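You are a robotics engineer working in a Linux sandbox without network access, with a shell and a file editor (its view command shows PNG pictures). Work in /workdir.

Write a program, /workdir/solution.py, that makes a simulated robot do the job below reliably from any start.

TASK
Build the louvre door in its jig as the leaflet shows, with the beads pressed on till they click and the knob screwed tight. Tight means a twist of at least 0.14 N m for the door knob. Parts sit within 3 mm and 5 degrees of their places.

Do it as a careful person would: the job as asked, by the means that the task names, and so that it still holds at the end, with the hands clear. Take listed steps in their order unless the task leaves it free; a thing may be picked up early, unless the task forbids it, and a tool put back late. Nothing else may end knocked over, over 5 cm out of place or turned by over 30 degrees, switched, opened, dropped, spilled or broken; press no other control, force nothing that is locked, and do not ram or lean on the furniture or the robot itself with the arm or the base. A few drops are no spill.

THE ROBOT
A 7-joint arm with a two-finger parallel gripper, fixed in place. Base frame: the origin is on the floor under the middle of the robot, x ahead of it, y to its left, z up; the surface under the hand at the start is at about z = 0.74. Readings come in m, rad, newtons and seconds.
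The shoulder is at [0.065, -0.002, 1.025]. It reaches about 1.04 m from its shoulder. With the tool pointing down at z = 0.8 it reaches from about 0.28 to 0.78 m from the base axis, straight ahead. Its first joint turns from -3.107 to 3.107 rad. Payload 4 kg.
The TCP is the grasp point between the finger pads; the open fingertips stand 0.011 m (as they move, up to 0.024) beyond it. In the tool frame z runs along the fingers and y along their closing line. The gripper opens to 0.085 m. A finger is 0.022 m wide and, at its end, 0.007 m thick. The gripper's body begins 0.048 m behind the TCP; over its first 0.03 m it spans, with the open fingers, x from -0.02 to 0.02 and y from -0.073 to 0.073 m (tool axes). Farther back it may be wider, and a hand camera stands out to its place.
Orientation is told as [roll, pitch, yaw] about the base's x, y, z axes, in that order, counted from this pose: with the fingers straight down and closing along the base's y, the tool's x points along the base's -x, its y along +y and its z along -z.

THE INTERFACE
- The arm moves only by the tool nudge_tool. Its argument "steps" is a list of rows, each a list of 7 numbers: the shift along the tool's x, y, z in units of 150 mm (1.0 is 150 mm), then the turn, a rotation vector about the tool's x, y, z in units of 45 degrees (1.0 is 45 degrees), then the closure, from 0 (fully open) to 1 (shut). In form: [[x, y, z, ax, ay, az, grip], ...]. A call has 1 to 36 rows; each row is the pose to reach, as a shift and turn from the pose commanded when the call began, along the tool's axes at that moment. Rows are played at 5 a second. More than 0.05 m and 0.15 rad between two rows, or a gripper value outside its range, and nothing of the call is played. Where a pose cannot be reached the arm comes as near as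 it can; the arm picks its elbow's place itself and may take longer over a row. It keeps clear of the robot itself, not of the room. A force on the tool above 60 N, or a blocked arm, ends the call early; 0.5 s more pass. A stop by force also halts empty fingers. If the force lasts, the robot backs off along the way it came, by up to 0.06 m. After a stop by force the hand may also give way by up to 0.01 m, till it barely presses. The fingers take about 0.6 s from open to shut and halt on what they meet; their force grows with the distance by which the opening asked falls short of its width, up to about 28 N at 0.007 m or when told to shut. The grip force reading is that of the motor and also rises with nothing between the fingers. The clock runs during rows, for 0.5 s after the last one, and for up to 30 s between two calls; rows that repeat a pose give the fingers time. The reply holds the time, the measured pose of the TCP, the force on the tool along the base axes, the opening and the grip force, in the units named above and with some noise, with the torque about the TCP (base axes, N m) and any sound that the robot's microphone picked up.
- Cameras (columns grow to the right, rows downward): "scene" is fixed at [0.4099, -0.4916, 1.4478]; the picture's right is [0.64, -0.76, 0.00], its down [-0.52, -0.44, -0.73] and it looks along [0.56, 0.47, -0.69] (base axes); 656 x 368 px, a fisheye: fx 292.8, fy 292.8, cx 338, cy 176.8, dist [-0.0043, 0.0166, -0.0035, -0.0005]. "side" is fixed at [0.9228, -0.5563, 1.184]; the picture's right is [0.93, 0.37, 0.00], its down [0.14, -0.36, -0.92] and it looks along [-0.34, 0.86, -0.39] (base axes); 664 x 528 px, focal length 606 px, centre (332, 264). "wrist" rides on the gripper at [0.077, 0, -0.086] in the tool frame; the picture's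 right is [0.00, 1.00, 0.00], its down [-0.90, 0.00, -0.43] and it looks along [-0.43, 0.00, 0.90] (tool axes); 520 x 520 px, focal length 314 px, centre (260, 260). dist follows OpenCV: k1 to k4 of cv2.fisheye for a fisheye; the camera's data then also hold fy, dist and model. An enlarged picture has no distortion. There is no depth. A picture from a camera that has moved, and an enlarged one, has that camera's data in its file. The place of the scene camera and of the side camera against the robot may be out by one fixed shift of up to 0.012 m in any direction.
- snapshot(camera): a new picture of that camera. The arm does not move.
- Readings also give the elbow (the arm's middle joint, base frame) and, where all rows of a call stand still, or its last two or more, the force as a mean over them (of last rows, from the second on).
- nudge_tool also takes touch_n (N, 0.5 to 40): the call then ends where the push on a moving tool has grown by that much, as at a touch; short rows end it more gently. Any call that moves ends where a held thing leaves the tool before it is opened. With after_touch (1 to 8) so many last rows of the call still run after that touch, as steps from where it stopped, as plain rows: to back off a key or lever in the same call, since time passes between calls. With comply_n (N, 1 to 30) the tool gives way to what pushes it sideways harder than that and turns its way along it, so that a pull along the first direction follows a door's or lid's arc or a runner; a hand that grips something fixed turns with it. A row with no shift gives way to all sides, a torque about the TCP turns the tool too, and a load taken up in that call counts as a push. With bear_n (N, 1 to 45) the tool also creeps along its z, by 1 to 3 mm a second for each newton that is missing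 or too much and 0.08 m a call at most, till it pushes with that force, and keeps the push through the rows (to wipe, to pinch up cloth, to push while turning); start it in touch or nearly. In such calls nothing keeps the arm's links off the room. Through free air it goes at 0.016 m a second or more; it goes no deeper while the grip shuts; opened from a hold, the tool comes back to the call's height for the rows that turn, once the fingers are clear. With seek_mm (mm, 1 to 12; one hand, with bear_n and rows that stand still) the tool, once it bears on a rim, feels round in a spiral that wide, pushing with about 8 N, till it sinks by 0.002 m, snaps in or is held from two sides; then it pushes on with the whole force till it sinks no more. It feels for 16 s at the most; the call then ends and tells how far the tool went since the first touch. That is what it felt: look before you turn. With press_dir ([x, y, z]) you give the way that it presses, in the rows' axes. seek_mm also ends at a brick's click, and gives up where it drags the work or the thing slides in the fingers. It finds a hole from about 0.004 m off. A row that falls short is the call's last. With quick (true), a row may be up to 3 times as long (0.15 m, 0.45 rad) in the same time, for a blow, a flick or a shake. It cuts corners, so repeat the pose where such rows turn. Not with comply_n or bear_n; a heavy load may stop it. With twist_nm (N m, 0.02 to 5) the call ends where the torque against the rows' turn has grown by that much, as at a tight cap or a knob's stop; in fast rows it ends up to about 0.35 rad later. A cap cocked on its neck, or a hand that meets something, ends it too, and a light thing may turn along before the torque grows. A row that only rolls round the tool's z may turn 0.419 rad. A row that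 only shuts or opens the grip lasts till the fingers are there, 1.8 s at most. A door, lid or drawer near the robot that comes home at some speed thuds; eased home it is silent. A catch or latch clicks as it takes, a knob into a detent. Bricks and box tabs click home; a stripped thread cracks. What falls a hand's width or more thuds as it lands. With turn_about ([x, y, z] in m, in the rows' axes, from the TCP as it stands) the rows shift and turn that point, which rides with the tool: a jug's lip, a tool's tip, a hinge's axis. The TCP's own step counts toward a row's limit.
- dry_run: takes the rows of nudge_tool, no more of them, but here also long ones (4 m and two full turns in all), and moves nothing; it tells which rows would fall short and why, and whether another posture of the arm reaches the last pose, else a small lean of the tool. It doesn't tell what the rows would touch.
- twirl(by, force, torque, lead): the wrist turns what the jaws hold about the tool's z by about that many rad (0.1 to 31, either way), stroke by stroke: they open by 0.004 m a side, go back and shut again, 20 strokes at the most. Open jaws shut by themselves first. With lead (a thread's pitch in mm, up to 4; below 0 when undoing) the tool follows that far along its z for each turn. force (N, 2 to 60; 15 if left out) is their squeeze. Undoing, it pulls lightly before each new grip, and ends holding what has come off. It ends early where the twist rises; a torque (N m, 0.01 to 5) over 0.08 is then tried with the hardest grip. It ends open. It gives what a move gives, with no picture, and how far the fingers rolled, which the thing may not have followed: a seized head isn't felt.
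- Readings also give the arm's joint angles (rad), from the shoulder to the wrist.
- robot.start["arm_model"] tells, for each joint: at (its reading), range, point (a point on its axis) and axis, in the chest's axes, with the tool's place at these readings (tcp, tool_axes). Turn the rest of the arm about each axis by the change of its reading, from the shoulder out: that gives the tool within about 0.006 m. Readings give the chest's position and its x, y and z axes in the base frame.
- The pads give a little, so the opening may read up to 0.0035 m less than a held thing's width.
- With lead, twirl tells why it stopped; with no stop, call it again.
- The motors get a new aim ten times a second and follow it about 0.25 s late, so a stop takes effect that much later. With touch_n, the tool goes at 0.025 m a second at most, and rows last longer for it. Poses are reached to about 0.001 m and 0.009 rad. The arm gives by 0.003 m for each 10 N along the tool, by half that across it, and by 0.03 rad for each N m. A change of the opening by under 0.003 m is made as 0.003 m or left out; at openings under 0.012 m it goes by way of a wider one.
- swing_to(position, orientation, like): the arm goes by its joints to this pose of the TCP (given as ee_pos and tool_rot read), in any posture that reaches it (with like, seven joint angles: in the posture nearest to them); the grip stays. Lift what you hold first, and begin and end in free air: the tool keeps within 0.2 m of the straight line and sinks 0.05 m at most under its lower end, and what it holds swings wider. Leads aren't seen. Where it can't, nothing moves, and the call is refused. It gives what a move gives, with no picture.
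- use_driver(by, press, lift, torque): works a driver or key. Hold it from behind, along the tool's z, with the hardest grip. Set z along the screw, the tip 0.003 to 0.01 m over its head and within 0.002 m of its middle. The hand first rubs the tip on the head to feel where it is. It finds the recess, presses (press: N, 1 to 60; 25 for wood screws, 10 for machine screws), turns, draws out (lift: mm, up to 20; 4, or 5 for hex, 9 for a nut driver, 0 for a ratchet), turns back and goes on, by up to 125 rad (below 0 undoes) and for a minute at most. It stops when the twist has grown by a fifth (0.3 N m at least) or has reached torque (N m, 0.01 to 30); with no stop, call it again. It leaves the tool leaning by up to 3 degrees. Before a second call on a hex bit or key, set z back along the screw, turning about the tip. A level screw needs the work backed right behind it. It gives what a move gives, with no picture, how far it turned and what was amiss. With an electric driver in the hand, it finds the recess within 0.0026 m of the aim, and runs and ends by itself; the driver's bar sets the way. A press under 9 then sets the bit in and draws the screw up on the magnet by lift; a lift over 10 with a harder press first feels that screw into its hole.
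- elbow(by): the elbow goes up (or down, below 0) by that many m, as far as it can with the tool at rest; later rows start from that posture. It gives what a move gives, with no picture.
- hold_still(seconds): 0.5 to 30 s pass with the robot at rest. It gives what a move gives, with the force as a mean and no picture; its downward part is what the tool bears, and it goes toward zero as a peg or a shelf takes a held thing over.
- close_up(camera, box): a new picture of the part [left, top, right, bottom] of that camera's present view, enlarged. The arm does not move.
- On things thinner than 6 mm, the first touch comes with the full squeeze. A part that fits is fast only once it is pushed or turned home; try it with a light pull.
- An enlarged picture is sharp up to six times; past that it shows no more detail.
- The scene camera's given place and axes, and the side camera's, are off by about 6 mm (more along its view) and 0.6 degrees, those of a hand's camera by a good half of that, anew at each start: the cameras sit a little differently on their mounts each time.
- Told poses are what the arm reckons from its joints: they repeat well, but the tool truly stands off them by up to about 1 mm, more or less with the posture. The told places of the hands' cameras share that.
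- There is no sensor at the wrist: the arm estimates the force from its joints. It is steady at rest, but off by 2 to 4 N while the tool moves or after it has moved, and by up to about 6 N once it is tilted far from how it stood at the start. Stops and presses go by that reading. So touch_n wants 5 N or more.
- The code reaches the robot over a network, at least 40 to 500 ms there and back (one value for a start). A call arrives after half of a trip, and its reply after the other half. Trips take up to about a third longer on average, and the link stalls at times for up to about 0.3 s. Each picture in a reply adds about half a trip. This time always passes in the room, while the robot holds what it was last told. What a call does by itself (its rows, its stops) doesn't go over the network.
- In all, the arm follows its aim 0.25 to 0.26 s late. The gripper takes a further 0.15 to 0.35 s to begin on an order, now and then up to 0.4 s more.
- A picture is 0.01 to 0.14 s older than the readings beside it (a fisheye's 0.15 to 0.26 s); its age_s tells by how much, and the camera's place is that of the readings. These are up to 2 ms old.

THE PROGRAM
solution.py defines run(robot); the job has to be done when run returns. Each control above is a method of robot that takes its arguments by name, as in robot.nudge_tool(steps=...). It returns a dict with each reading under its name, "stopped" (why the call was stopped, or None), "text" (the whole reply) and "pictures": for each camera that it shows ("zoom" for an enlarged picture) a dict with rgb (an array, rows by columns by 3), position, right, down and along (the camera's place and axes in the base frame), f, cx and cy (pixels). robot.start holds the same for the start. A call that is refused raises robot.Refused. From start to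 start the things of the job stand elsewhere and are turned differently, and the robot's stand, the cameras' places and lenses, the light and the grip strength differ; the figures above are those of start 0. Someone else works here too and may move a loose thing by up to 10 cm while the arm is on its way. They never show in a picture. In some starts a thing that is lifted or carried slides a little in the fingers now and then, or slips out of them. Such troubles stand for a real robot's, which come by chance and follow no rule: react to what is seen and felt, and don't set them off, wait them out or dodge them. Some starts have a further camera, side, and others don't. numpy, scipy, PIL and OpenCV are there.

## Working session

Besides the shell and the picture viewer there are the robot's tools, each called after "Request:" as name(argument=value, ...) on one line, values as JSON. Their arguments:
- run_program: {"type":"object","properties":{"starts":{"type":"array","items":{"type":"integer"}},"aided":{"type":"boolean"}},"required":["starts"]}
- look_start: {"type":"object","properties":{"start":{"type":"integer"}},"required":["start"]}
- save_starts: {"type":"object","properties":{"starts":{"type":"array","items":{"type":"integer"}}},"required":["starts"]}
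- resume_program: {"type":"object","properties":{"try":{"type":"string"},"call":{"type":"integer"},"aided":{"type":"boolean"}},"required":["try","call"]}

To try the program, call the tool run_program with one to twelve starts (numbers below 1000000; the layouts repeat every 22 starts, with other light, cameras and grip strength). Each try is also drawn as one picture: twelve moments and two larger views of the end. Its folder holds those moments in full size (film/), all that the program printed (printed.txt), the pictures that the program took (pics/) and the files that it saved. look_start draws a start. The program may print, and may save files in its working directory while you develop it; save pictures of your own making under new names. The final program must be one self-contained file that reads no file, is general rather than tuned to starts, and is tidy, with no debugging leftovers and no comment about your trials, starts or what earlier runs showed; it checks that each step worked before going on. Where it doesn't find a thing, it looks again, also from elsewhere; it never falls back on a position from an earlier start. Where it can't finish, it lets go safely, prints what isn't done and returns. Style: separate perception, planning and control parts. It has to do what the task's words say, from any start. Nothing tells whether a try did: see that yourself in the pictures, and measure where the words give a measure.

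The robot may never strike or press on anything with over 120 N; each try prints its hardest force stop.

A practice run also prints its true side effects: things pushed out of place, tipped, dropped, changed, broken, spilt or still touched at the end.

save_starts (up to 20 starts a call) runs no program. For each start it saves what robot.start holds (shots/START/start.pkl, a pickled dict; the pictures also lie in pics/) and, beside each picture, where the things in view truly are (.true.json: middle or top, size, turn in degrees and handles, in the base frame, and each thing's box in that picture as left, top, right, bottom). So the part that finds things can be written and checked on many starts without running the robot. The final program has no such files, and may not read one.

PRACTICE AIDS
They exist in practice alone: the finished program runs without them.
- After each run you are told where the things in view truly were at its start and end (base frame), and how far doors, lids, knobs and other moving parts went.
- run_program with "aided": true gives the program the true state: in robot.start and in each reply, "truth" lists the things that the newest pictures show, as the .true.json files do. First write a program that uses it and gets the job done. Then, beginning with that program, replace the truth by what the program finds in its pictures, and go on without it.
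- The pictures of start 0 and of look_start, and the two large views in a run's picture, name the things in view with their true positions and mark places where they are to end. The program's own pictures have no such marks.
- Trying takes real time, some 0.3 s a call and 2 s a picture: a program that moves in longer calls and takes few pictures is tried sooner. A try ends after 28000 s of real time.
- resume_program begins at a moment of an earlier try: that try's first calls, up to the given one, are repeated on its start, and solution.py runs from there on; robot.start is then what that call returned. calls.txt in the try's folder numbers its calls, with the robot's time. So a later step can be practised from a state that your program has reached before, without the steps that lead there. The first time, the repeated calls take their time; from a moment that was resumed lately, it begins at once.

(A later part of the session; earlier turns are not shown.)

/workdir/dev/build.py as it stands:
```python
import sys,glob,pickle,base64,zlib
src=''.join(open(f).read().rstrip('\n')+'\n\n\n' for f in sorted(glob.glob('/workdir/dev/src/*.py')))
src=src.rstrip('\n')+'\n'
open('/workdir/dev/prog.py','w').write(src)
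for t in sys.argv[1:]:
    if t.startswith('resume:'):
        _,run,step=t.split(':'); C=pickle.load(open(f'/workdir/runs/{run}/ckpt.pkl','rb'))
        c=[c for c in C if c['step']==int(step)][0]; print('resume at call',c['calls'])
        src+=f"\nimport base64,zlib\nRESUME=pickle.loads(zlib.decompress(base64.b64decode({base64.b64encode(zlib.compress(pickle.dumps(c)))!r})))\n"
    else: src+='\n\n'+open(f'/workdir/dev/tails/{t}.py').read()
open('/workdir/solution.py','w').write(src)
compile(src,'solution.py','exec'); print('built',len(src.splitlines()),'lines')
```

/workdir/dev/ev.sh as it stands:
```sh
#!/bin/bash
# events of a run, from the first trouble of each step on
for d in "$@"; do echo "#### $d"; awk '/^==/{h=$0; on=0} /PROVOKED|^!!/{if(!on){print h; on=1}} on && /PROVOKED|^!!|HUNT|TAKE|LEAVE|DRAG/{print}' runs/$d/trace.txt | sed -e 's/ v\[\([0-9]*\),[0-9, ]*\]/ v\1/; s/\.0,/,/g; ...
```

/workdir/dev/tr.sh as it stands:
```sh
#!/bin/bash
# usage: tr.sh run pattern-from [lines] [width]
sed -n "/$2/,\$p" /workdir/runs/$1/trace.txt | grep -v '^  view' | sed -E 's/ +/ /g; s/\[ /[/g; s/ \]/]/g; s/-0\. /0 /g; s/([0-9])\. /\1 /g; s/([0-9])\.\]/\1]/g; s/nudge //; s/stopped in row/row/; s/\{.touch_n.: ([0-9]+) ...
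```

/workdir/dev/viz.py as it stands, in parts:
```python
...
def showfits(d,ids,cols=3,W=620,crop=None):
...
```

```bash
cd /workdir; dev/ev.sh 029_start105 | cut -c1-150 | awk '/^==/{n=0} {n++; if(n<=16)print}' | head -90
```

```text
#### 029_start105
== 1 second stile
 PROVOKED plain stile at [-125. 77. 33.]
!! second stile: the plain stile SLIP
 HUNT0 plain stile v26 m=1.64 sc=0.40 at=[-239.1 74.3 13.8] up=[0. -0.57 0.82] yaw=59
 TAKE plain stile at=[-239.1 74.3 13.8] up=[0. -0.57 0.82] yaw=59 (0, 14, 20, 0, -20, 0, 0) w=44.0
== 9 slat 2
 PROVOKED slat at [147. 0. 48.]
!! slat 2: the slat SLIP
 HUNT1 slat v68 m=1.04 sc=0.22 at=[209.6 -52. -9.4] up=[-0.01 1. -0.06] yaw=-90
 HUNT2 slat v72 m=1.11 sc=0.14 at=[209.5 -52.1 -9.6] up=[0. -1. -0.04] yaw=90
 HUNT3 slat v76 m=0.84 sc=0.00 at=[60.8 -121.7 0.4] up=[0. 0.99 -0.17] yaw=-0
 DRAG slat [209. -72. 17.] -> [213. -12. 17.]
 HUNT4 slat v84 m=1.16 sc=0.30 at=[210.3 -12.3 -9.5] up=[-0.01 1. 0. ] yaw=-91
 HUNT5 slat v88 m=1.13 sc=0.20 at=[210.3 -12.1 -9.7] up=[0. -1. -0.02] yaw=89
 HUNT6 slat v92 m=1.29 sc=0.33 at=[210.1 -12.3 -9.5] up=[-0.01 1. -0.01] yaw=-91
 DRAG slat [210. -57. 17.] -> [211. -27. 17.]
 HUNT7 slat v100 m=1.10 sc=0.24 at=[210.6 6.5 -9.4] up=[-0.01 1. 0.01] yaw=-91
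 HUNT8 slat v104 m=1.27 sc=0.32 at=[210.4 6.5 -9.2] up=[-0.01 -1. 0.02] yaw=-91
 DRAG slat [210. -39. 17.] -> [212. -68. 17.]
 HUNT9 slat v112 m=1.13 sc=0.32 at=[209.7 -11.2 -9.5] up=[-0.01 1. -0.04] yaw=-90
 HUNT10 slat v116 m=0.82 sc=0.00 at=[78.8 -121.8 0.5] up=[0. -0.98 0.18] yaw=0
== 10 slat 3
 PROVOKED slat at [195. -20. 73.]
!! slat 3: the slat SLIP
 HUNT20 slat v184 m=1.37 sc=0.43 at=[304. -87. 25.3] up=[0. 0. 1.] yaw=91
 TAKE slat at=[304. -87. 25.3] up=[0. 0. 1.] yaw=91 (0, 21, 9, 0, 0, 0, 0) w=6.0
== 15 slat 8
 PROVOKED slat at [104. -16. 45.]
!! slat 8: the slat SLIP
 HUNT21 slat v208 m=1.39 sc=0.44 at=[103.7 -10.4 21.3] up=[-0.21 0.98 -0. ] yaw=90
 TAKE slat at=[103.7 -10.4 21.3] up=[-0.21 0.98 -0. ] yaw=90 (-50, 2.1, 14, 0, -10, 0, 0) w=30.0
!! slat 8: the fingers have missed the slat
 HUNT22 slat v217 m=1.36 sc=0.41 at=[101.5 -7.2 20.9] up=[0.21 0.98 -0. ] yaw=-93
 TAKE slat at=[101.5 -7.2 20.9] up=[0.21 0.98 -0. ] yaw=-93 (50, 2.1, 14, 180, -10, 0, 0) w=30.0
!! slat 8: the fingers have missed the slat
 HUNT23 slat v226 m=1.35 sc=0.42 at=[107.3 -6.4 20.9] up=[-0.21 -0.98 -0.01] yaw=88
 TAKE slat at=[107.3 -6.4 20.9] up=[-0.21 -0.98 -0.01] yaw=88 (-50, 2.1, 14, 0, -10, 0, 0) w=30.0
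!! slat 8: the fingers have missed the slat
 HUNT24 slat v235 m=1.27 sc=0.34 at=[109.4 -6. 20.7] up=[0.2 0.98 0.01] yaw=-90
 TAKE slat at=[109.4 -6. 20.7] up=[0.2 0.98 0.01] yaw=-90 (50, 2.1, 14, 180, -10, 0, 0) w=30.0
!! slat 8: the fingers have missed the slat
 HUNT25 slat v244 m=1.33 sc=0.41 at=[102.8 -6. 21.1] up=[-0.2 -0.98 -0.01] yaw=87
== 16 slat 9
!! slat 9: no slat is to be found
!! GAVE UP slat 9
== 18 near bead
!! near bead: the bead does not lie as it should
 HUNT30 bead v378 m=1.21 sc=0.33 at=[-0.7 -76.6 38.8] up=[0.04 -0.04 1. ] yaw=1
 HUNT31 bead v382 m=1.18 sc=0.33 at=[0.2 -76.6 40.3] up=[-0.04 -0.3 0.95] yaw=-179
 HUNT32 bead v386 m=1.16 sc=0.31 at=[-0.7 -76.6 38.7] up=[0.05 -0.04 1. ] yaw=1
 TAKE bead at=[-0.7 -76.6 38.8] up=[0.04 -0.04 1. ] yaw=1 (28, 1.5, 16, 0, 0, 0, 0) w=24.0
!! near bead: the bead does not lie as it should
 HUNT33 bead v397 m=1.14 sc=0.33 at=[1.2 -76.4 40.1] up=[0.04 0.29 0.96] yaw=1
 HUNT34 bead v401 m=1.22 sc=0.36 at=[0.4 -76.5 40.7] up=[0.04 0.31 0.95] yaw=1
 HUNT35 bead v405 m=1.11 sc=0.29 at=[-1.6 -76.5 39.6] up=[-0.04 -0.23 0.97] yaw=-179
 TAKE bead at=[0.4 -76.5 40.7] up=[0.04 0.31 0.95] yaw=1 (28, 3, 16, 0, 0, 8, 0) w=25.3
 LEAVE at=[345.4 44.9 11.4] up=[0. 0.31 0.95] yaw=0
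 HUNT36 bead v414 m=1.29 sc=0.43 at=[344.8 44.3 3.1] up=[0. 0.01 1. ] yaw=0
 TAKE bead at=[344.8 44.3 3.1] up=[0. 0.01 1. ] yaw=0 (-28, 1.5, 16, 0, 0, 0, 0) w=24.0
!! near bead: the bead does not lie as it should
 HUNT37 bead v425 m=1.18 sc=0.34 at=[1. -77.3 40.2] up=[0.04 0.29 0.96] yaw=1
== 21 clearing off
!! The door is built.
```

```bash
cd /workdir; dev/ev.sh 029_start106 | cut -c1-150 | awk '/^==/{n=0} {n++; if(n<=14)print}' | head -80
```

```text
#### 029_start106
== 3 right rail
!! right rail: the rail is no longer where it was
 TAKE rail at=[401.3 148.1 3.2] up=[0. 0. 1.] yaw=174 (25, 14, 20, 180, -40, 0, 12) w=42.0
 LEAVE at=[-491.4 -30.4 3.1] up=[0. 0. 1.] yaw=-53
 TAKE rail at=[-492.2 -30.7 3.1] up=[0. 0. 1.] yaw=127 (0, 14, 20, 0, 0, 0, 0) w=42.0
== 10 slat 3
 PROVOKED slat at [146. 0. 48.]
!! slat 3: the slat SLIP
 HUNT0 slat v64 m=1.09 sc=0.28 at=[210.1 -30.8 -9.6] up=[-0.01 1. -0.02] yaw=-90
 HUNT1 slat v68 m=1.12 sc=0.29 at=[210.5 -30.4 -8.7] up=[0.01 1. -0.06] yaw=-90
 HUNT2 slat v72 m=1.09 sc=0.26 at=[210.6 -30.5 -9.1] up=[0.01 1. -0.05] yaw=-90
 DRAG slat [210. -30. 19.] -> [212. -0. 19.]
 HUNT3 slat v80 m=1.17 sc=0.30 at=[210.8 -9.3 -9.2] up=[-0. 1. -0.] yaw=-91
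 HUNT4 slat v84 m=1.23 sc=0.28 at=[210.7 -9.7 -9. ] up=[-0.01 1. -0.05] yaw=-91
 HUNT5 slat v88 m=1.31 sc=0.34 at=[210.6 -9.2 -9. ] up=[0.01 -1. -0.04] yaw=89
 DRAG slat [211. -9. 18.] -> [227. 16. 18.]
 HUNT6 slat v96 m=1.23 sc=0.33 at=[210.8 -6.3 -9.2] up=[-0. 1. -0.03] yaw=-91
 HUNT7 slat v100 m=0.96 sc=0.16 at=[383.5 -95.9 28. ] up=[-0. 0.97 0.26] yaw=-90
 HUNT8 slat v104 m=1.25 sc=0.29 at=[210.8 -6.3 -9.3] up=[-0.01 1. -0.03] yaw=-91
== 12 slat 5
 PROVOKED slat at [165. -4. 47.]
!! slat 5: the slat SLIP
 HUNT27 slat v244 m=1.51 sc=0.53 at=[282.6 -61.9 12. ] up=[-0.2 -0.98 0. ] yaw=-82
 TAKE slat at=[282.6 -61.9 12. ] up=[-0.2 -0.98 0. ] yaw=-82 (15, 0.7, 14, 180, 0, 0, 0) w=30.0
!! slat 5: the slat does not go home
 HUNT28 slat v254 m=1.25 sc=0.39 at=[139. -7.4 42.8] up=[-0.09 0.97 0.23] yaw=-88
 HUNT29 slat v258 m=1.24 sc=0.27 at=[103.3 5.5 14.5] up=[0. 0.83 -0.56] yaw=-90
 HUNT30 slat v262 m=1.18 sc=0.33 at=[138.7 -7.4 41.7] up=[-0.09 0.98 0.17] yaw=-88
 TAKE slat at=[139. -7.4 42.8] up=[-0.09 0.97 0.23] yaw=-88 (-50, 0.7, 14, 180, 0, 0, 0) w=30.0
!! slat 5: the slat does not go in
 LEAVE at=[138.7 -7.6 43. ] up=[-0.09 -0.97 -0.23] yaw=-88
 HUNT31 slat v272 m=1.35 sc=0.37 at=[143.6 -11.2 41.6] up=[-0.08 0.97 0.22] yaw=-91
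 TAKE slat at=[143.6 -11.2 41.6] up=[-0.08 0.97 0.22] yaw=-91 (-50, 0.7, 14, 180, 0, 0, 0) w=30.0
== 14 slat 7
 PROVOKED slat at [77. 116. 69.]
!! slat 7: the slat SLIP
 HUNT33 slat v302 m=1.13 sc=0.32 at=[111.9 0.8 34.5] up=[-0. -1. -0.06] yaw=91
 HUNT34 slat v306 m=1.13 sc=0.25 at=[111.6 1.6 34.3] up=[-0. -1. -0.06] yaw=91
 HUNT35 slat v310 m=1.11 sc=0.33 at=[111.7 0.5 34.4] up=[-0. -1. -0.07] yaw=91
 DRAG slat [107. 1. 61.] -> [78. 8. 61.]
 HUNT36 slat v318 m=1.22 sc=0.41 at=[108.3 0.2 33.5] up=[0. -1. -0.01] yaw=88
 HUNT37 slat v322 m=1.05 sc=0.40 at=[108.6 0.2 33.6] up=[0. -1. 0.02] yaw=88
 HUNT38 slat v326 m=1.42 sc=0.45 at=[256.5 72.4 0.1] up=[-0.09 0.99 0.11] yaw=126
 TAKE slat at=[256.5 72.4 0.1] up=[-0.09 0.99 0.11] yaw=126 (-30, 0.7, 14, 0, 0, 0, 0) w=30.0
!! slat 7: the slat does not go in
 LEAVE at=[255.6 73.1 0.4] up=[-0.09 0.99 0.11] yaw=126
 HUNT39 slat v337 m=1.47 sc=0.49 at=[253.7 72.4 -0.4] up=[-0.09 0.99 0.11] yaw=126
== 15 slat 8
!! slat 8: no slat is to be found
!! GAVE UP slat 8
== 16 slat 9
!! slat 9: no slat is to be found
!! GAVE UP slat 9
== 17 far bead
!! far bead: the bead does not go in
!! far bead: the arm has not got there
 HUNT45 bead v557 m=1.33 sc=0.40 at=[-0.8 72.3 40.7] up=[0.06 -0.02 1. ] yaw=-4
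 TAKE bead at=[-0.8 72.3 40.7] up=[0.06 -0.02 1. ] yaw=-4 (28, 1.5, 16, 0, 0, 0, 0) w=24.0
!! far bead: the bead does not go in
 LEAVE at=[-0.5 72.2 41.1] up=[0.06 -0.02 1. ] yaw=-4
 HUNT46 bead v567 m=1.35 sc=0.46 at=[-0.5 77.4 46.1] up=[-0.04 0.71 0.71] yaw=177
 TAKE bead at=[-0.5 77.4 46.1] up=[-0.04 0.71 0.71] yaw=177 (-28, 1.5, 9, 180, 0, -24, 0) w=22.6
!! far bead: the fingers have missed the bead
 HUNT47 bead v576 m=1.28 sc=0.43 at=[-4.6 66.4 44.9] up=[-0.05 0.49 0.87] yaw=177
 TAKE bead at=[-4.6 66.4 44.9] up=[-0.05 0.49 0.87] yaw=177 (-28, 1.5, 16, 0, 0, 8, 0) w=24.9
 LEAVE at=[344.8 45.7 11.2] up=[0. 0.49 0.87] yaw=0
 HUNT48 bead v585 m=1.13 sc=0.39 at=[345.8 45.2 7.7] up=[-0.01 -0.44 0.9 ] yaw=0
== 19 knob
 PROVOKED knob at [-233. 131. 18.]
!! knob: the knob SLIP
 HUNT60 knob v715 m=0.93 sc=0.32 at=[-71.9 170.9 4.9] up=[0.17 0. 0.99] yaw=71
 HUNT61 knob v719 m=0.93 sc=0.38 at=[-74.5 172.9 10.8] up=[0.87 -0. -0.49] yaw=-25
 HUNT62 knob v723 m=0.97 sc=0.31 at=[-71.9 170.7 4.9] up=[0.22 0. 0.98] yaw=71
 HUNT63 knob v738 m=0.93 sc=0.31 at=[-72.1 171.1 4.4] up=[0.15 -0. 0.99] yaw=61
 HUNT64 knob v742 m=0.91 sc=0.30 at=[-72.2 171.4 4.8] up=[0.13 0. 0.99] yaw=33
 HUNT65 knob v746 m=0.96 sc=0.32 at=[-72.3 171.4 4.8] up=[0.13 -0. 0.99] yaw=36
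!! knob: the knob is not to be seen
 HUNT66 knob v754 m=0.94 sc=0.30 at=[-72.1 171.4 5. ] up=[0.13 0. 0.99] yaw=33
 HUNT67 knob v758 m=1.00 sc=0.39 at=[-74.5 172.6 10.7] up=[0.88 0. -0.48] yaw=-24
```

```bash
cd /workdir; dev/tr.sh 029_start105 'DRAG slat .209' 9 300; dev/tr.sh 029_start101 'DRAG slat' 9 300;  dev/tr.sh 029_start106 'DRAG slat .107' 9 300
```

```text
 DRAG slat [209 -72 17] -> [213 -12 17]
 #300 n=4 F=[-0.3 -0.3 -0.9] gap=0.0 | err=[0.2 0.1 -0.2 0 -0.1 -0.1]
 #301 n=21 F=[-0.5 0.5 -0.4] gap=0.0 
 #302 n=16 F=[-0.2 -0.3 -0.7] gap=0.0 | err=[0.5 -0.7 0.1 0 -0.1 -0]
 #303 n=14 T6 F=[-0.3 0.4 0.7] gap=0.0 row 11: TOUCH' | err=[0 -0.5 -12.2 0.1 -0.1 -0.1]
 #304 n=20 {'bear_n': 5, 'press_dir': [0.00016549858613528888, -2.4704868544722633e-08, 0.9999999863051083]} F=[-3 -1.8 6.6] gap=0.0 | err=[-0.7 -0.7 0.1 0.1 -0.1 -0.1]
 #305 n=6 F=[-0.3 0.9 -0.4] gap=0.0 | err=[0.6 0.1 2.5 0 0 0.1]
 #306 n=3 F=[-0.8 0.7 -0.5] gap=0.0 | err=[-0.3 0.4 -0.1 -0.1 0 0.1]
 #307 n=4 F=[-0.9 0.6 -0.5] gap=10.1 | err=[-0.2 0.3 -0.1 0 0 0]
 DRAG slat [202 0 31] -> [214 119 31]
 #309 n=4 F=[-0.1 0.8 -0.5] gap=0.0 | err=[-0.1 0 -0.3 0.1 0.2 -0]
 #310 n=24 F=[1.1 0.4 0.6] gap=0.0 | err=[0.2 0.6 0 0 0.1 0.3]
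 #311 n=14 T6 F=[0.9 0.7 1] gap=0.0 row 12: TOUCH' | err=[0 1 -9.9 0 0.1 0.3]
 #312 n=35 {'bear_n': 5, 'press_dir': [-0.0001335653194819789, -2.93154945767112e-07, 0.9999999910801096]} F=[-2.6 -1.4 6.1] gap=0.0 | err=[-0.5 0.7 16.7 0 0 -0.1]
 #313 n=6 F=[1.9 -0.3 -0.1] gap=0.0 | err=[0.9 -0.8 2.3 0 0 0]
 #314 n=3 F=[1.5 -0.1 0.1] gap=0.0 | err=[-0.8 0.1 0.2 0 0 0]
 #315 n=4 F=[1.5 -0.1 -0] gap=9.9 | err=[-0.6 0.1 0.1 0 0 0]
 #316 n=5 F=[0.9 -0.4 0.5] gap=9.9 | err=[-0.4 0.1 0.2 0 0 0]
 DRAG slat [107 1 61] -> [78 8 61]
 #1068 n=4 F=[-0.7 -1.3 0.8] gap=0.0 | err=[-0.4 0 -0.2 0 0 -0.1]
 #1069 n=22 F=[0.2 -1.3 -0.3] gap=0.0 | err=[0.1 -0.2 0 0 0.2 0.1]
 #1070 n=14 T6 F=[-0.4 -0.2 0.9] gap=0.0 row 12: TOUCH' | err=[-0.3 0.1 -10.9 0 0.1 0.1]
 #1071 n=12 {'bear_n': 5, 'press_dir': [-0.0002940745085912967, -3.2055667505419864e-07, 0.9999999567600394]} F=[1.7 0.1 1.9] gap=0.0 row 10: the force on the tool passed its limit at 60 N (the readings are from after the stop); the commanded pose is now the measured one stops so far: 1, the hardest
 #1072 n=6 F=[-1.6 -1 -0.6] gap=0.0 stops so far: 1, the hardest at 60 N | err=[0.2 -0.4 -0.8 0 0.1 -0]
 #1073 n=4 F=[-1.7 -0.9 -0.8] gap=9.9 stops so far: 1, the hardest at 60 N | err=[0.1 -0.2 -0.5 0 0.1 0]
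 #1074 n=6 F=[-0.4 -0.6 0.8] gap=9.9 stops so far: 1, the hardest at 60 N | err=[-0.5 0.1 -0.4 0 0.1 0]
 #1075 n=4 F=[-0.5 -0.6 0.8] gap=0.0 stops so far: 1, the hardest at 60 N | err=[-0.5 0.2 -0.7 0 0.1 0]
```

```bash
cd /workdir; for s in 107 109 110; do dev/ev.sh 029_start$s | cut -c1-150 | awk '/^==/{n=0} {n++; if(n<=10)print}' | head -50; done
```

```text
#### 029_start107
== 0 first stile
!! first stile: the plain stile is no longer where it was
 TAKE knob stile at=[-514.4 31.4 3. ] up=[-0. -0. 1.] yaw=106 (0, 14, 20, 0, 0, 0, 0) w=44.0
== 1 second stile
 PROVOKED plain stile at [-222. 89. 58.]
!! second stile: the plain stile SLIP
 HUNT0 plain stile v32 m=1.62 sc=0.37 at=[-283.1 137.1 3.4] up=[-0. 0.03 1. ] yaw=98
 TAKE plain stile at=[-283.1 137.1 3.4] up=[-0. 0.03 1. ] yaw=98 (0, 14, 20, 0, 0, 0, 0) w=44.0
== 5 peg 2
 PROVOKED peg at [-182. 103. 44.]
!! peg 2: the peg SLIP
 HUNT1 peg v60 m=1.37 sc=0.47 at=[-246.7 139.9 -8.4] up=[1. 0. -0.01] yaw=-166
 TAKE peg at=[-246.7 139.9 -8.4] up=[1. 0. -0.01] yaw=-166 (0, 1.4, 14, 180, 45, 0, 0) w=8.0
!! peg 2: no clear way
 HUNT2 peg v72 m=1.29 sc=0.40 at=[-146.5 89.1 20.1] up=[0.04 0. 1. ] yaw=-84
 DRAG peg [-146. 89. 65.] -> [-153. 149. 65.]
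 HUNT3 peg v80 m=1.31 sc=0.42 at=[-146.8 88.9 19.9] up=[0.04 0. -1. ] yaw=112
 DRAG peg [-147. 89. 65.] -> [-170. 144. 65.]
== 6 peg 3
 PROVOKED peg at [-202. 145. 43.]
!! peg 3: the peg SLIP
 HUNT33 peg v354 m=1.42 sc=0.52 at=[-324.7 189.7 9. ] up=[0.01 -0. -1. ] yaw=123
 TAKE peg at=[-324.7 189.7 9. ] up=[0.01 -0. -1. ] yaw=123 (0, 30, 14, 0, 0, 0, 0) w=8.0
== 7 peg 4
!! peg 4: no peg is to be found
!! GAVE UP peg 4
== 21 clearing off
!! The door is built.
#### 029_start109
== 0 first stile
!! first stile: the knob stile SLIP
 HUNT0 knob stile v24 m=1.57 sc=0.32 at=[-231.9 7.3 2.9] up=[-0. -0.01 1. ] yaw=95
 TAKE knob stile at=[-231.9 7.3 2.9] up=[-0. -0.01 1. ] yaw=95 (20, 14, 12, 0, 0, 0, 0) w=44.0
== 4 peg 1
 PROVOKED peg at [-259. 32. 44.]
!! peg 1: the peg SLIP
 HUNT1 peg v50 m=1.42 sc=0.50 at=[-407.3 94.2 9.3] up=[1. -0. 0.02] yaw=-165
 TAKE peg at=[-407.3 94.2 9.3] up=[1. -0. 0.02] yaw=-165 (0, 1.4, 14, 0, -45, 0, 0) w=8.0
== 7 peg 4
 PROVOKED peg at [31. 146. 43.]
!! peg 4: the peg SLIP
 HUNT2 peg v72 m=1.32 sc=0.37 at=[-137.8 215.8 -7.9] up=[1. -0. -0.01] yaw=105
 TAKE peg at=[-137.8 215.8 -7.9] up=[1. -0. -0.01] yaw=105 (-5, 1.4, 14, 0, -35, 0, 0) w=8.0
== 10 slat 3
 PROVOKED slat at [-26. -16. 45.]
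!! slat 3: the slat SLIP
 HUNT3 slat v91 m=1.41 sc=0.46 at=[-1.6 -7.5 21.2] up=[-0.21 0.98 0.01] yaw=96
 TAKE slat at=[-1.6 -7.5 21.2] up=[-0.21 0.98 0.01] yaw=96 (0, 0.7, 14, 0, 0, 0, 0) w=30.0
!! slat 3: the fingers have missed the slat
 HUNT4 slat v100 m=1.39 sc=0.45 at=[6.1 -7. 21.3] up=[0.21 0.98 -0.01] yaw=-84
 TAKE slat at=[6.1 -7. 21.3] up=[0.21 0.98 -0.01] yaw=-84 (0, 0.7, 14, 180, 0, 0, 0) w=30.0
== 14 slat 7
 PROVOKED slat at [147. 0. 33.]
!! slat 7: the slat SLIP
 HUNT5 slat v121 m=1.25 sc=0.40 at=[146.9 -0.2 44.9] up=[0. -0. 1.] yaw=-90
 HUNT6 slat v125 m=1.26 sc=0.42 at=[147. -0.3 44.8] up=[-0. -0. 1.] yaw=90
 TAKE slat at=[147. -0.3 44.8] up=[-0. -0. 1.] yaw=90 (0, 21, 9, 0, 0, 0, 0) w=6.0
== 17 far bead
!! far bead: the bead SLIP
 HUNT7 bead v146 m=1.26 sc=0.44 at=[344.3 13.4 5.8] up=[0. -0.44 0.9 ] yaw=1
 TAKE bead at=[344.3 13.4 5.8] up=[0. -0.44 0.9 ] yaw=1 (-28, 3, 16, 0, 0, -8, 0) w=25.1
 LEAVE at=[346.4 20.2 11.1] up=[0. -0.44 0.9 ] yaw=1
 HUNT8 bead v155 m=1.22 sc=0.43 at=[347. 21.3 6.1] up=[-0. 0.45 0.89] yaw=-179
 HUNT9 bead v159 m=1.19 sc=0.38 at=[347.2 21.2 6.1] up=[0. -0.45 0.9 ] yaw=1
 HUNT10 bead v163 m=1.13 sc=0.38 at=[346.7 21.2 5.7] up=[-0. -0.44 0.9 ] yaw=1
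 TAKE bead at=[347. 21.3 6.1] up=[-0. 0.45 0.89] yaw=-179 (28, 3, 16, 180, 0, 8, 0) w=25.0
 LEAVE at=[346.4 20.2 11.1] up=[0. 0.45 0.89] yaw=-179
== 21 clearing off
!! The door is built.
#### 029_start110
== 1 second stile
!! second stile: the plain stile SLIP
 HUNT0 plain stile v25 m=1.26 sc=0.25 at=[-326.5 28.1 3.6] up=[-0. 0.02 1. ] yaw=89
 TAKE plain stile at=[-326.5 28.1 3.6] up=[-0. 0.02 1. ] yaw=89 (0, 14, 20, 0, 0, 0, 0) w=44.0
== 3 right rail
 PROVOKED rail at [190. 10. 59.]
!! right rail: the rail SLIP
 HUNT1 rail v42 m=1.61 sc=0.37 at=[260.5 60.8 25.5] up=[0.08 0.04 1. ] yaw=-111
 TAKE rail at=[260.5 60.8 25.5] up=[0.08 0.04 1. ] yaw=-111 (0, 14, 20, 180, -10, 0, 0) w=42.0
== 4 peg 1
 PROVOKED peg at [-234. 4. 44.]
!! peg 1: the peg SLIP
 HUNT2 peg v56 m=1.26 sc=0.43 at=[-343.3 72.9 -8. ] up=[1. 0. 0.] yaw=146
 TAKE peg at=[-343.3 72.9 -8. ] up=[1. 0. 0.] yaw=146 (0, 0.7, 14, 0, -45, 0, 0) w=8.0
!! peg 1: the fingers have missed the peg
 HUNT3 peg v66 m=1.28 sc=0.45 at=[-293.5 152.7 -8.6] up=[1. 0. -0.01] yaw=147
 TAKE peg at=[-293.5 152.7 -8.6] up=[1. 0. -0.01] yaw=147 (0, 1.4, 14, 0, -45, 0, 0) w=8.0
!! peg 1: the peg does not go home
 HUNT4 peg v78 m=1.36 sc=0.49 at=[-134.1 -99.3 32.9] up=[1. -0. -0.01] yaw=134
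== 10 slat 3
 PROVOKED slat at [-23. -15. 57.]
!! slat 3: the slat SLIP
 HUNT5 slat v109 m=1.41 sc=0.48 at=[69.6 -2.5 33.5] up=[0. 1. 0.01] yaw=93
 TAKE slat at=[69.6 -2.5 33.5] up=[0. 1. 0.01] yaw=93 (0, 0.7, 14, 0, 0, 0, 0) w=30.0
== 13 slat 6
 PROVOKED slat at [371. -94. 43.]
!! slat 6: the slat SLIP
 HUNT6 slat v127 m=1.39 sc=0.41 at=[371.4 -96.2 18. ] up=[0. -0. 1.] yaw=90
 TAKE slat at=[371.4 -96.2 18. ] up=[0. -0. 1.] yaw=90 (0, 21, 7, 0, 0, 0, 0) w=6.0
== 14 slat 7
 PROVOKED slat at [164. -2. 48.]
!! slat 7: the slat SLIP
 HUNT7 slat v139 m=1.46 sc=0.51 at=[270.4 -19.8 13.6] up=[-0.03 1. -0.04] yaw=127
 TAKE slat at=[270.4 -19.8 13.6] up=[-0.03 1. -0.04] yaw=127 (0, 0.7, 14, 0, 10, 0, 0) w=30.0
== 17 far bead
 PROVOKED bead at [-0. 102. 62.]
!! far bead: the bead SLIP
 HUNT8 bead v160 m=1.19 sc=0.34 at=[90.4 90.4 43.3] up=[-0.03 -0.14 0.99] yaw=175
 HUNT9 bead v164 m=1.10 sc=0.30 at=[89.9 90.5 47.1] up=[-0.04 0.42 0.91] yaw=175
 HUNT10 bead v168 m=1.11 sc=0.32 at=[90.7 90.5 46.5] up=[0.03 -0.41 0.91] yaw=-5
 TAKE bead at=[90.4 90.4 43.3] up=[-0.03 -0.14 0.99] yaw=175 (-28, 1.5, 16, 180, 0, 0, 0) w=24.0
== 19 knob
 PROVOKED knob at [-117. 188. 43.]
!! knob: the knob SLIP
 HUNT11 knob v189 m=1.14 sc=0.29 at=[7.8 238.3 3.6] up=[0.25 0. -0.97] yaw=71
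 HUNT12 knob v193 m=1.17 sc=0.32 at=[7.8 238.3 3. ] up=[0.23 0. -0.97] yaw=73
 HUNT13 knob v197 m=1.12 sc=0.29 at=[7.5 238.2 3.1] up=[0.24 0. -0.97] yaw=74
!! knob: no way to take the knob
 HUNT14 knob v205 m=1.13 sc=0.28 at=[7.8 238.2 3.1] up=[0.23 0. -0.97] yaw=73
```

```bash
cd /workdir; for f in runs/0*/trace.txt; do awk -v f=$f '/TAKE/{n=0; rows=0} /nudge/{n++; if(match($0,/n=[0-9]+/)) rows+=substr($0,RSTART+2,RLENGTH-2)} /left the tool/{print f, "calls since take",n,"rows",rows, substr($0,1,190)}' $f; done | sed -e 's/runs\///; s/\/trace.txt//; s/  */ /g' | cut -c1-230 | head -50
```

```text
022_start2 calls since take 54 rows 546 #81 nudge n=16 F=[-0.1 2. 0.3] gap=8.4 stopped in row 11: the held thing left the tool; the commanded pose is now the measured one | err=[ 15.9 -74.8 1. 0.2 0.3 -18.2] part=[-2
027_start12 calls since take 115 rows 1171 #162 nudge n=20 F=[-0.8 0.5 -0.5] gap=0.0 stopped in row 9: the held thing left the tool; the commanded pose is now the measured one 
027_start16 calls since take 265 rows 2469 #339 nudge n=7 {'touch_n': 10} F=[0.6 1.1 4.7] gap=0.0 stopped in row 4: the held thing left the tool; the commanded pose is now the measured one 
027_start5 calls since take 81 rows 813 #117 nudge n=7 F=[-0.9 -0.2 -0.9] gap=0.0 stopped in row 5: the held thing left the tool; the commanded pose is now the measured one 
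028_start1 calls since take 35 rows 352 #55 nudge n=7 F=[ 0.9 0.8 -2. ] gap=33.6 stopped in row 7: the held thing left the tool; the commanded pose is now the measured one 
028_start10 calls since take 27 rows 333 #48 nudge n=7 F=[-0.8 1.4 0.7] gap=23.9 stopped in row 6: the held thing left the tool; the commanded pose is now the measured one 
028_start3 calls since take 69 rows 755 #101 nudge n=23 F=[-0.5 0.8 -0.5] gap=23.1 stopped in row 4: the held thing left the tool; the commanded pose is now the measured one 
028_start3 calls since take 111 rows 1136 #159 nudge n=8 F=[1. 1. 0.5] gap=0.0 stopped in row 4: the held thing left the tool; the commanded pose is now the measured one 
028_start9 calls since take 89 rows 856 #125 nudge n=12 F=[-1.6 1.5 0. ] gap=0.0 stopped in row 11: the held thing left the tool; the commanded pose is now the measured one 
029_start100 calls since take 6 rows 48 #1527 nudge n=9 F=[-1. 0.6 -0.1] gap=0.0 stopped in row 8: the held thing left the tool; the commanded pose is now the measured one 
029_start101 calls since take 5 rows 39 #543 nudge n=6 F=[ 0.2 1.1 -1. ] gap=0.0 stopped in row 5: the held thing left the tool; the commanded pose is now the measured one 
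029_start103 calls since take 6 rows 47 #392 nudge n=9 F=[-1.8 -0.4 0.1] gap=0.0 stopped in row 7: the held thing left the tool; the commanded pose is now the measured one 
029_start105 calls since take 4 rows 40 #793 nudge n=4 F=[-0.6 -0.1 2.5] gap=0.0 stopped in row 3: the held thing left the tool; the commanded pose is now the measured one | err=[ 0.8 0.2 -3.1 0. -0.1 0.2]
029_start105 calls since take 5 rows 47 #934 nudge n=6 F=[-0.6 -0.4 -0.7] gap=0.0 stopped in row 4: the held thing left the tool; the commanded pose is now the measured one stops so far: 1, the hardest at 60 N
029_start109 calls since take 5 rows 36 #49 nudge n=7 F=[ 2.7 -0.7 -0.2] gap=33.6 stopped in row 7: the held thing left the tool; the commanded pose is now the measured one 
029_start109 calls since take 5 rows 44 #568 nudge n=5 F=[ 1.1 -0.9 0. ] gap=0.0 stopped in row 5: the held thing left the tool; the commanded pose is now the measured one 
029_start109 calls since take 5 rows 37 #1360 nudge n=5 F=[ 1. -2.3 -0.5] gap=0.0 stopped in row 5: the held thing left the tool; the commanded pose is now the measured one 
029_start109 calls since take 6 rows 58 #1659 nudge n=14 F=[ 0.1 -2.4 0.6] gap=0.0 stopped in row 5: the held thing left the tool; the commanded pose is now the measured one 
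029_start110 calls since take 5 rows 36 #56 nudge n=7 F=[ 1.1 -1.5 -1.1] gap=33.6 stopped in row 7: the held thing left the tool; the commanded pose is now the measured one 
```

```bash
cd /workdir; dev/tr.sh 029_start105 'TAKE slat at=.103.7' 9 260; dev/tr.sh 029_start109 'TAKE slat at=.\s*-1.6' 9 260;  dev/tr.sh 029_start109 'TAKE slat at=.\s*6.1' 9 260; grep -n "missed the slat" -B4 runs/029_start100/trace.txt | cut -c1-200 | head -20
```

```text
 TAKE slat at=[103.7 -10.4 21.3] up=[-0.21 0.98 -0] yaw=90 (-50.0, 2.1, 14.0, 0.0, -10.0, 0.0, 0.0) w=30.0
 #762 n=4 F=[-1.2 -0.3 -0] gap=44.5 | err=[0.3 0.1 -0.7 -0.1 0 0.1]
 #763 n=22 F=[-0.4 0.3 -0.2] gap=44.5 | err=[0.1 0.1 -0.3 0.2 0.1 -0.1]
 fit76 slat v[212] d=[0.96 0.43 0.04 0 0.02 -0] sup=0.97/0.00 n=107
 #765 n=11 T9 F=[-1.4 -0.6 -0.1] gap=44.5 | err=[-0.1 0.3 0.2 0.2 0.1 -0.1]
 #766 n=4 F=[-1.2 -0.8 3.1] gap=0.0 | err=[0.4 0.5 -2.7 -0.3 0 -0.1]
 #767 n=4 F=[-0.2 0.1 -0.4] gap=44.1 | err=[0.7 0.8 -2.7 -0.2 0 -0.1]
 #768 n=7 F=[0 -0.3 0.4] gap=44.1 | err=[0 0 -0.2 -0.2 0 -0.1]
!! slat 8: the fingers have missed the slat
 TAKE slat at=[-1.6 -7.5 21.2] up=[-0.21 0.98 0.01] yaw=96 (0.0, 0.7, 14.0, 0.0, 0.0, 0.0, 0.0) w=30.0
 #350 n=4 F=[1.2 -0.1 0.2] gap=44.4 | err=[0.2 -0.1 0.2 0.1 0.1 0]
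 #351 n=22 F=[0.6 -0.2 -0] gap=44.4 | err=[-0.3 -0.3 0 0 0.1 0]
 fit59 slat v[95] d=[0.9 0.63 -0.22 0.01 -0.06 0.01] sup=0.95/0.00 n=95
 #353 n=11 T9 F=[0.5 0.4 1] gap=44.4 | err=[-0.2 0.7 0.1 0 0.1 -0]
 #354 n=4 F=[1.8 0.6 6.2] gap=0.0 | err=[1.6 0.5 -4.3 -0.2 0.4 -0]
 #355 n=4 F=[0.4 -0.2 0.8] gap=44.4 | err=[1.2 0.7 -4.8 -0.1 0.3 0]
 #356 n=7 F=[2 -0.4 0.7] gap=44.4 | err=[-0.5 0.4 -0.2 -0.1 -0.2 0]
!! slat 3: the fingers have missed the slat
 TAKE slat at=[6.1 -7 21.3] up=[0.21 0.98 -0.01] yaw=-84 (0.0, 0.7, 14.0, 180.0, 0.0, 0.0, 0.0) w=30.0
 #379 n=4 F=[1.8 -0.6 1.9] gap=44.4 | err=[-0.1 -0.2 0.2 0.2 0 -0]
 #380 n=22 F=[0.1 -0.5 1.4] gap=44.4 | err=[0.2 -0.2 -0.2 0 0.1 0]
 fit60 slat v[104] d=[-1.43 -0.56 -0.15 0 0.08 0.01] sup=0.96/0.00 n=95
 #382 n=11 T9 F=[1.3 -0.3 1.3] gap=44.4 | err=[-0.1 0.5 0.4 0 0.1 -0]
 #383 n=4 F=[1.3 -0.4 1.5] gap=29.9 | err=[-0.2 0.4 0.3 0 0.1 -0]
 #384 n=6 F=[1 -0.8 0.3] gap=29.9 | err=[-0.4 -0.1 -0.6 0 0.2 -0] part=[-10.6 0.9 61.1]
 #385 n=8 F=[0.7 0 -0.5] gap=29.9 | err=[-0.2 0 0.2 -0.1 -0.1 0.1] part=[132.1 -0.2 50.8]
 #386 n=11 T8 F=[0.5 -0.1 0.1] gap=29.9 row 8: TOUCH' | err=[-0.3 0.7 -13 -0.1 -0.1 0.1] part=[132.8 -0.3 34]
1949-  #1642 nudge n=12 {'touch_n': 9} F=[ 0.1 -0.2 -0.2] gap=43.5   | err=[ 0.  -0.1  0.1  0.1  0.1  0.1]
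1950-  #1643 nudge n=4  F=[-0.3  1.7  4.5] gap=0.0   | err=[ 1.6 -1.1 -5.2  0.1  0.3  0. ]
1951-  #1644 nudge n=4  F=[ 0.6  0.5 -0.8] gap=44.0   | err=[ 1.8 -0.9 -4.6  0.1  0.1  0.1]
1952-  #1645 nudge n=7  F=[-0.7  1.  -1.5] gap=44.0   | err=[0.1 0.3 0.3 0.1 0.1 0.1]
1953:!! slat 7: the fingers have missed the slat
--
1982-  #1669 nudge n=12 {'touch_n': 9} F=[ 0.8  0.  -0.3] gap=44.5   | err=[ 0.2  0.2 -0.1  0.3 -0.2  0. ]
1983-  #1670 nudge n=4  F=[-0.5 -0.7  4.4] gap=0.0   | err=[ 0.5 -0.1 -3.9  0.1  0.2  0.1]
1984-  #1671 nudge n=4  F=[0.3 0.3 0.3] gap=44.5   | err=[ 0.6  0.4 -4.1  0.2  0.   0.1]
1985-  #1672 nudge n=7  F=[-1.6 -0.7  0.4] gap=44.5   | err=[-0.3  0.5 -0.   0.2  0.   0.1]
1986:!! slat 7: the fingers have missed the slat
```

```bash
cd /workdir; dev/tr.sh 029_start106 'TAKE slat at=.282.6' 28 240 | cut -c1-240; dev/tr.sh 029_start106 'TAKE slat at=.256.5' 18 240
```

```text
 TAKE slat at=[282.6 -61.9 12] up=[-0.2 -0.98 0] yaw=-82 (15.0, 0.7, 14.0, 180.0, 0.0, 0.0, 0.0) w=30.0
 #808 n=4 F=[-0.2 -0.6 0.5] gap=44.5 | err=[-0.1 -0.3 0.5 0 -0.1 0]
 #809 n=22 F=[0.3 -1.6 -1.4] gap=44.5 
 #810 n=4 F=[-0.3 0.5 -0.8] gap=44.5 | err=[-0.2 -0.2 -0.4 0.1 0.1 0.2]
 fit73 slat v[248] d=[0.13 -0.18 -0.08 0 0.02 0.03] sup=0.96/0.00 n=114
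 #812 n=11 T9 F=[-1 -0.8 0] gap=44.5 | err=[0.1 -0.5 0.2 0.1 0.1 0.1]
 #813 n=4 F=[-1.1 -0.9 -0] gap=30.1 | err=[0.2 -0.4 -0.2 0.1 0.1 0.1]
 #814 n=6 F=[-1.7 -2.4 -2.1] gap=30.1 | err=[-0.4 -0.3 -0.3 0.1 0.1 0.1] part=[268.4 -72.5 51.5]
 #815 n=8 F=[2.3 -3.4 1.2] gap=30.1 | err=[0 0.4 -1 -0.3 0.4 0.2] part=[132.5 0.2 52]
 #816 n=12 T8 F=[1.1 -2.5 0.9] gap=30.1 row 5: TOUCH' | err=[-0.3 -0.2 -25.5 -0.2 0.2 0.1] part=[131.9 -0.2 46.5]
 #817 n=2 F=[-0.5 0.4 -1.5] gap=30.1 | err=[-0.5 0.2 0.5 -0.1 -0.1 -0.1] part=[132.3 -0.6 47.4]
 #818 n=11 F=[-2.4 -1.8 0] gap=30.1 | err=[0 -0.2 0.8 0.2 0.2 -0.2] part=[130 -16 44.8]
 fit74 slat v[249] d=[-2.86 -0.02 0.09 0 -0.34 0] sup=0.61/0.00 n=144
 #820 n=25 T14 F=[-0.8 -2.6 0.3] gap=30.4 | err=[0.2 0.4 0.3 -0.1 0 -0] part=[111.6 -1.1 26.9]
 #821 n=4 T10 F=[1.2 -4.3 6.9] gap=30.1 | err=[-0.5 5.6 -0.6 -0.7 -0.3 -0.3] part=[109.7 -0.8 25.9]
 #822 n=4 F=[-1.4 -1.2 -0.2] gap=33.9 | err=[-0.5 5.7 -0.7 -0.7 -0.1 -0.1]
 #823 n=7 F=[-2.4 -1.7 -1.2] gap=33.9 | err=[0.3 -0.7 0.6 -0.2 -0.2 -0.2]
 #824 n=4 F=[-2.6 -1.5 -0.1] gap=0.0 | err=[0.1 0.3 -0.3 -0.2 -0.2 -0.2]
 #825 n=15 F=[0.8 -0.9 -0.3] gap=0.0 | err=[-0.2 0.3 0.1 0.2 0.1 0.1]
 #826 n=11 T10 F=[0.6 -1.3 1.6] gap=0.0 row 9: TOUCH' | err=[0.6 5.8 -17.4 0.2 0.2 -0]
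 #827 n=5 F=[1.1 -1.1 -0.6] gap=0.0 | err=[0 -0.6 0.6 0.1 0.1 0.1]
 push short 18.26
!! slat 5: the slat does not go home
 #828 n=4 F=[1.1 -0.9 -0.9] gap=9.9 | err=[0 -0.5 0.5 0.1 0.1 0.1]
 #829 n=5 F=[1.1 -1.8 -1] gap=9.9 | err=[0.3 -0.3 0.1 0.1 0.1 0.1]
 #830 n=4 F=[1 -1.8 -1.2] gap=0.0 | err=[0.2 -0.1 0.3 0.1 0.1 0.1]
 #831 n=16 F=[-0.3 -0.3 -0.5] gap=0.0 | err=[0.3 0.4 0.2 0.1 0 -0.1]
 #833 n=18 F=[-0.1 -1.2 -0.2] gap=0.0 | err=[0 0.2 0.4 -0.1 -0.2 0.1]
 TAKE slat at=[256.5 72.4 0.1] up=[-0.09 0.99 0.11] yaw=126 (-30.0, 0.7, 14.0, 0.0, 0.0, 0.0, 0.0) w=30.0
 #1111 n=4 F=[1.1 -1.8 0.8] gap=44.5 stops so far: 1, the hardest at 60 N | err=[0.2 0.3 -0.1 0.1 0.1 -0.1]
 #1112 n=21 F=[-1.1 -0.8 0.3] gap=44.5 stops so far: 1, the hardest at 60 N
 #1113 n=8 F=[-0.4 -0.8 0] gap=44.5 stops so far: 1, the hardest at 60 N | err=[-0.1 0.4 0.3 0.1 -0.2 0.1]
 fit91 slat v[330] d=[0.98 0.44 -0.29 0 0.02 -0.01] sup=0.95/0.00 n=93
 #1115 n=11 T9 F=[-0.9 -1.6 0.8] gap=44.5 stops so far: 1, the hardest at 60 N | err=[0 -0.2 0.5 0.1 -0.2 0.1]
 #1116 n=4 F=[0.1 -0.9 0.5] gap=30.1 stops so far: 1, the hardest at 60 N | err=[0.1 0 -0.7 0 0.2 0.2]
 #1117 n=7 F=[-0.6 -0.9 -0.6] gap=30.1 stops so far: 1, the hardest at 60 N | err=[0.3 0 0 0 0.2 0.2] part=[237.6 64.8 38.3]
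 #1118 n=10 F=[-0.8 -0.8 -0.2] gap=30.1 stops so far: 1, the hardest at 60 N | err=[-0.1 -0.3 0.2 0.2 -0.2 0.2] part=[131.7 -0.1 50.7]
 #1119 n=11 T8 F=[0.2 -0.7 1.7] gap=30.1 row 6: TOUCH' stops so far: 1, the hardest at 60 N | err=[0.5 -0.2 -19.1 0.3 0.1 0.2] part=[131.8 0.6 40.2]
 #1120 n=2 F=[0.5 -0.7 -0.2] gap=30.1 stops so far: 1, the hardest at 60 N | err=[0.2 -0.4 -0.4 0.3 0.1 0.2] part=[131.5 0.3 48.5]
 #1121 n=11 F=[-3 -0.8 -0.4] gap=30.1 stops so far: 1, the hardest at 60 N | err=[0.4 -0.2 0.1 0.3 0.1 0.1] part=[129.5 -15.6 45.4]
 fit92 slat v[331] d=[-0.97 -0.02 0.83 -0.04 0.38 -0] sup=0.67/0.00 n=126
 #1123 n=28 T14 F=[-0.9 -1.8 2] gap=30.1 row 25: TOUCH' stops so far: 1, the hardest at 60 N | err=[-0.7 12 -2.9 -0.4 -0.1 -2.4] part=[116.9 -0.1 36.6]
 #1124 n=8 T10 F=[-1.2 -1.8 2.6] gap=30.1 row 5: TOUCH' stops so far: 1, the hardest at 60 N | err=[0.6 19.2 -2.8 -0.9 -0.4 0.5] part=[118.1 0.4 37.3]
 #1125 n=5 F=[-1.4 -0.8 0.8] gap=30.1 stops so far: 1, the hardest at 60 N | err=[-6.2 -1.5 -1.8 -0.4 -0.1 7.2] part=[138.9 -3.2 57]
 #1126 n=4 F=[-1.7 -1.3 -2.6] gap=30.1 stops so far: 1, the hardest at 60 N | err=[-0.2 0.2 -0.6 -0.1 -0.2 0.5] part=[138 1.1 54.5]
!! slat 7: the slat does not go in
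```

```bash
cd /workdir; python3 dev/build.py >/dev/null; cp solution.py tmp/sol_clean.py; python3 dev/build.py log trace t1; cat > tmp/v1.py <<'E'
import sys; sys.path.insert(0,'dev')
from viz import *
showfits('029_start106',[73,74,91,92],cols=2,W=700)
E
python3 tmp/v1.py
```

```text
built 2149 lines
```

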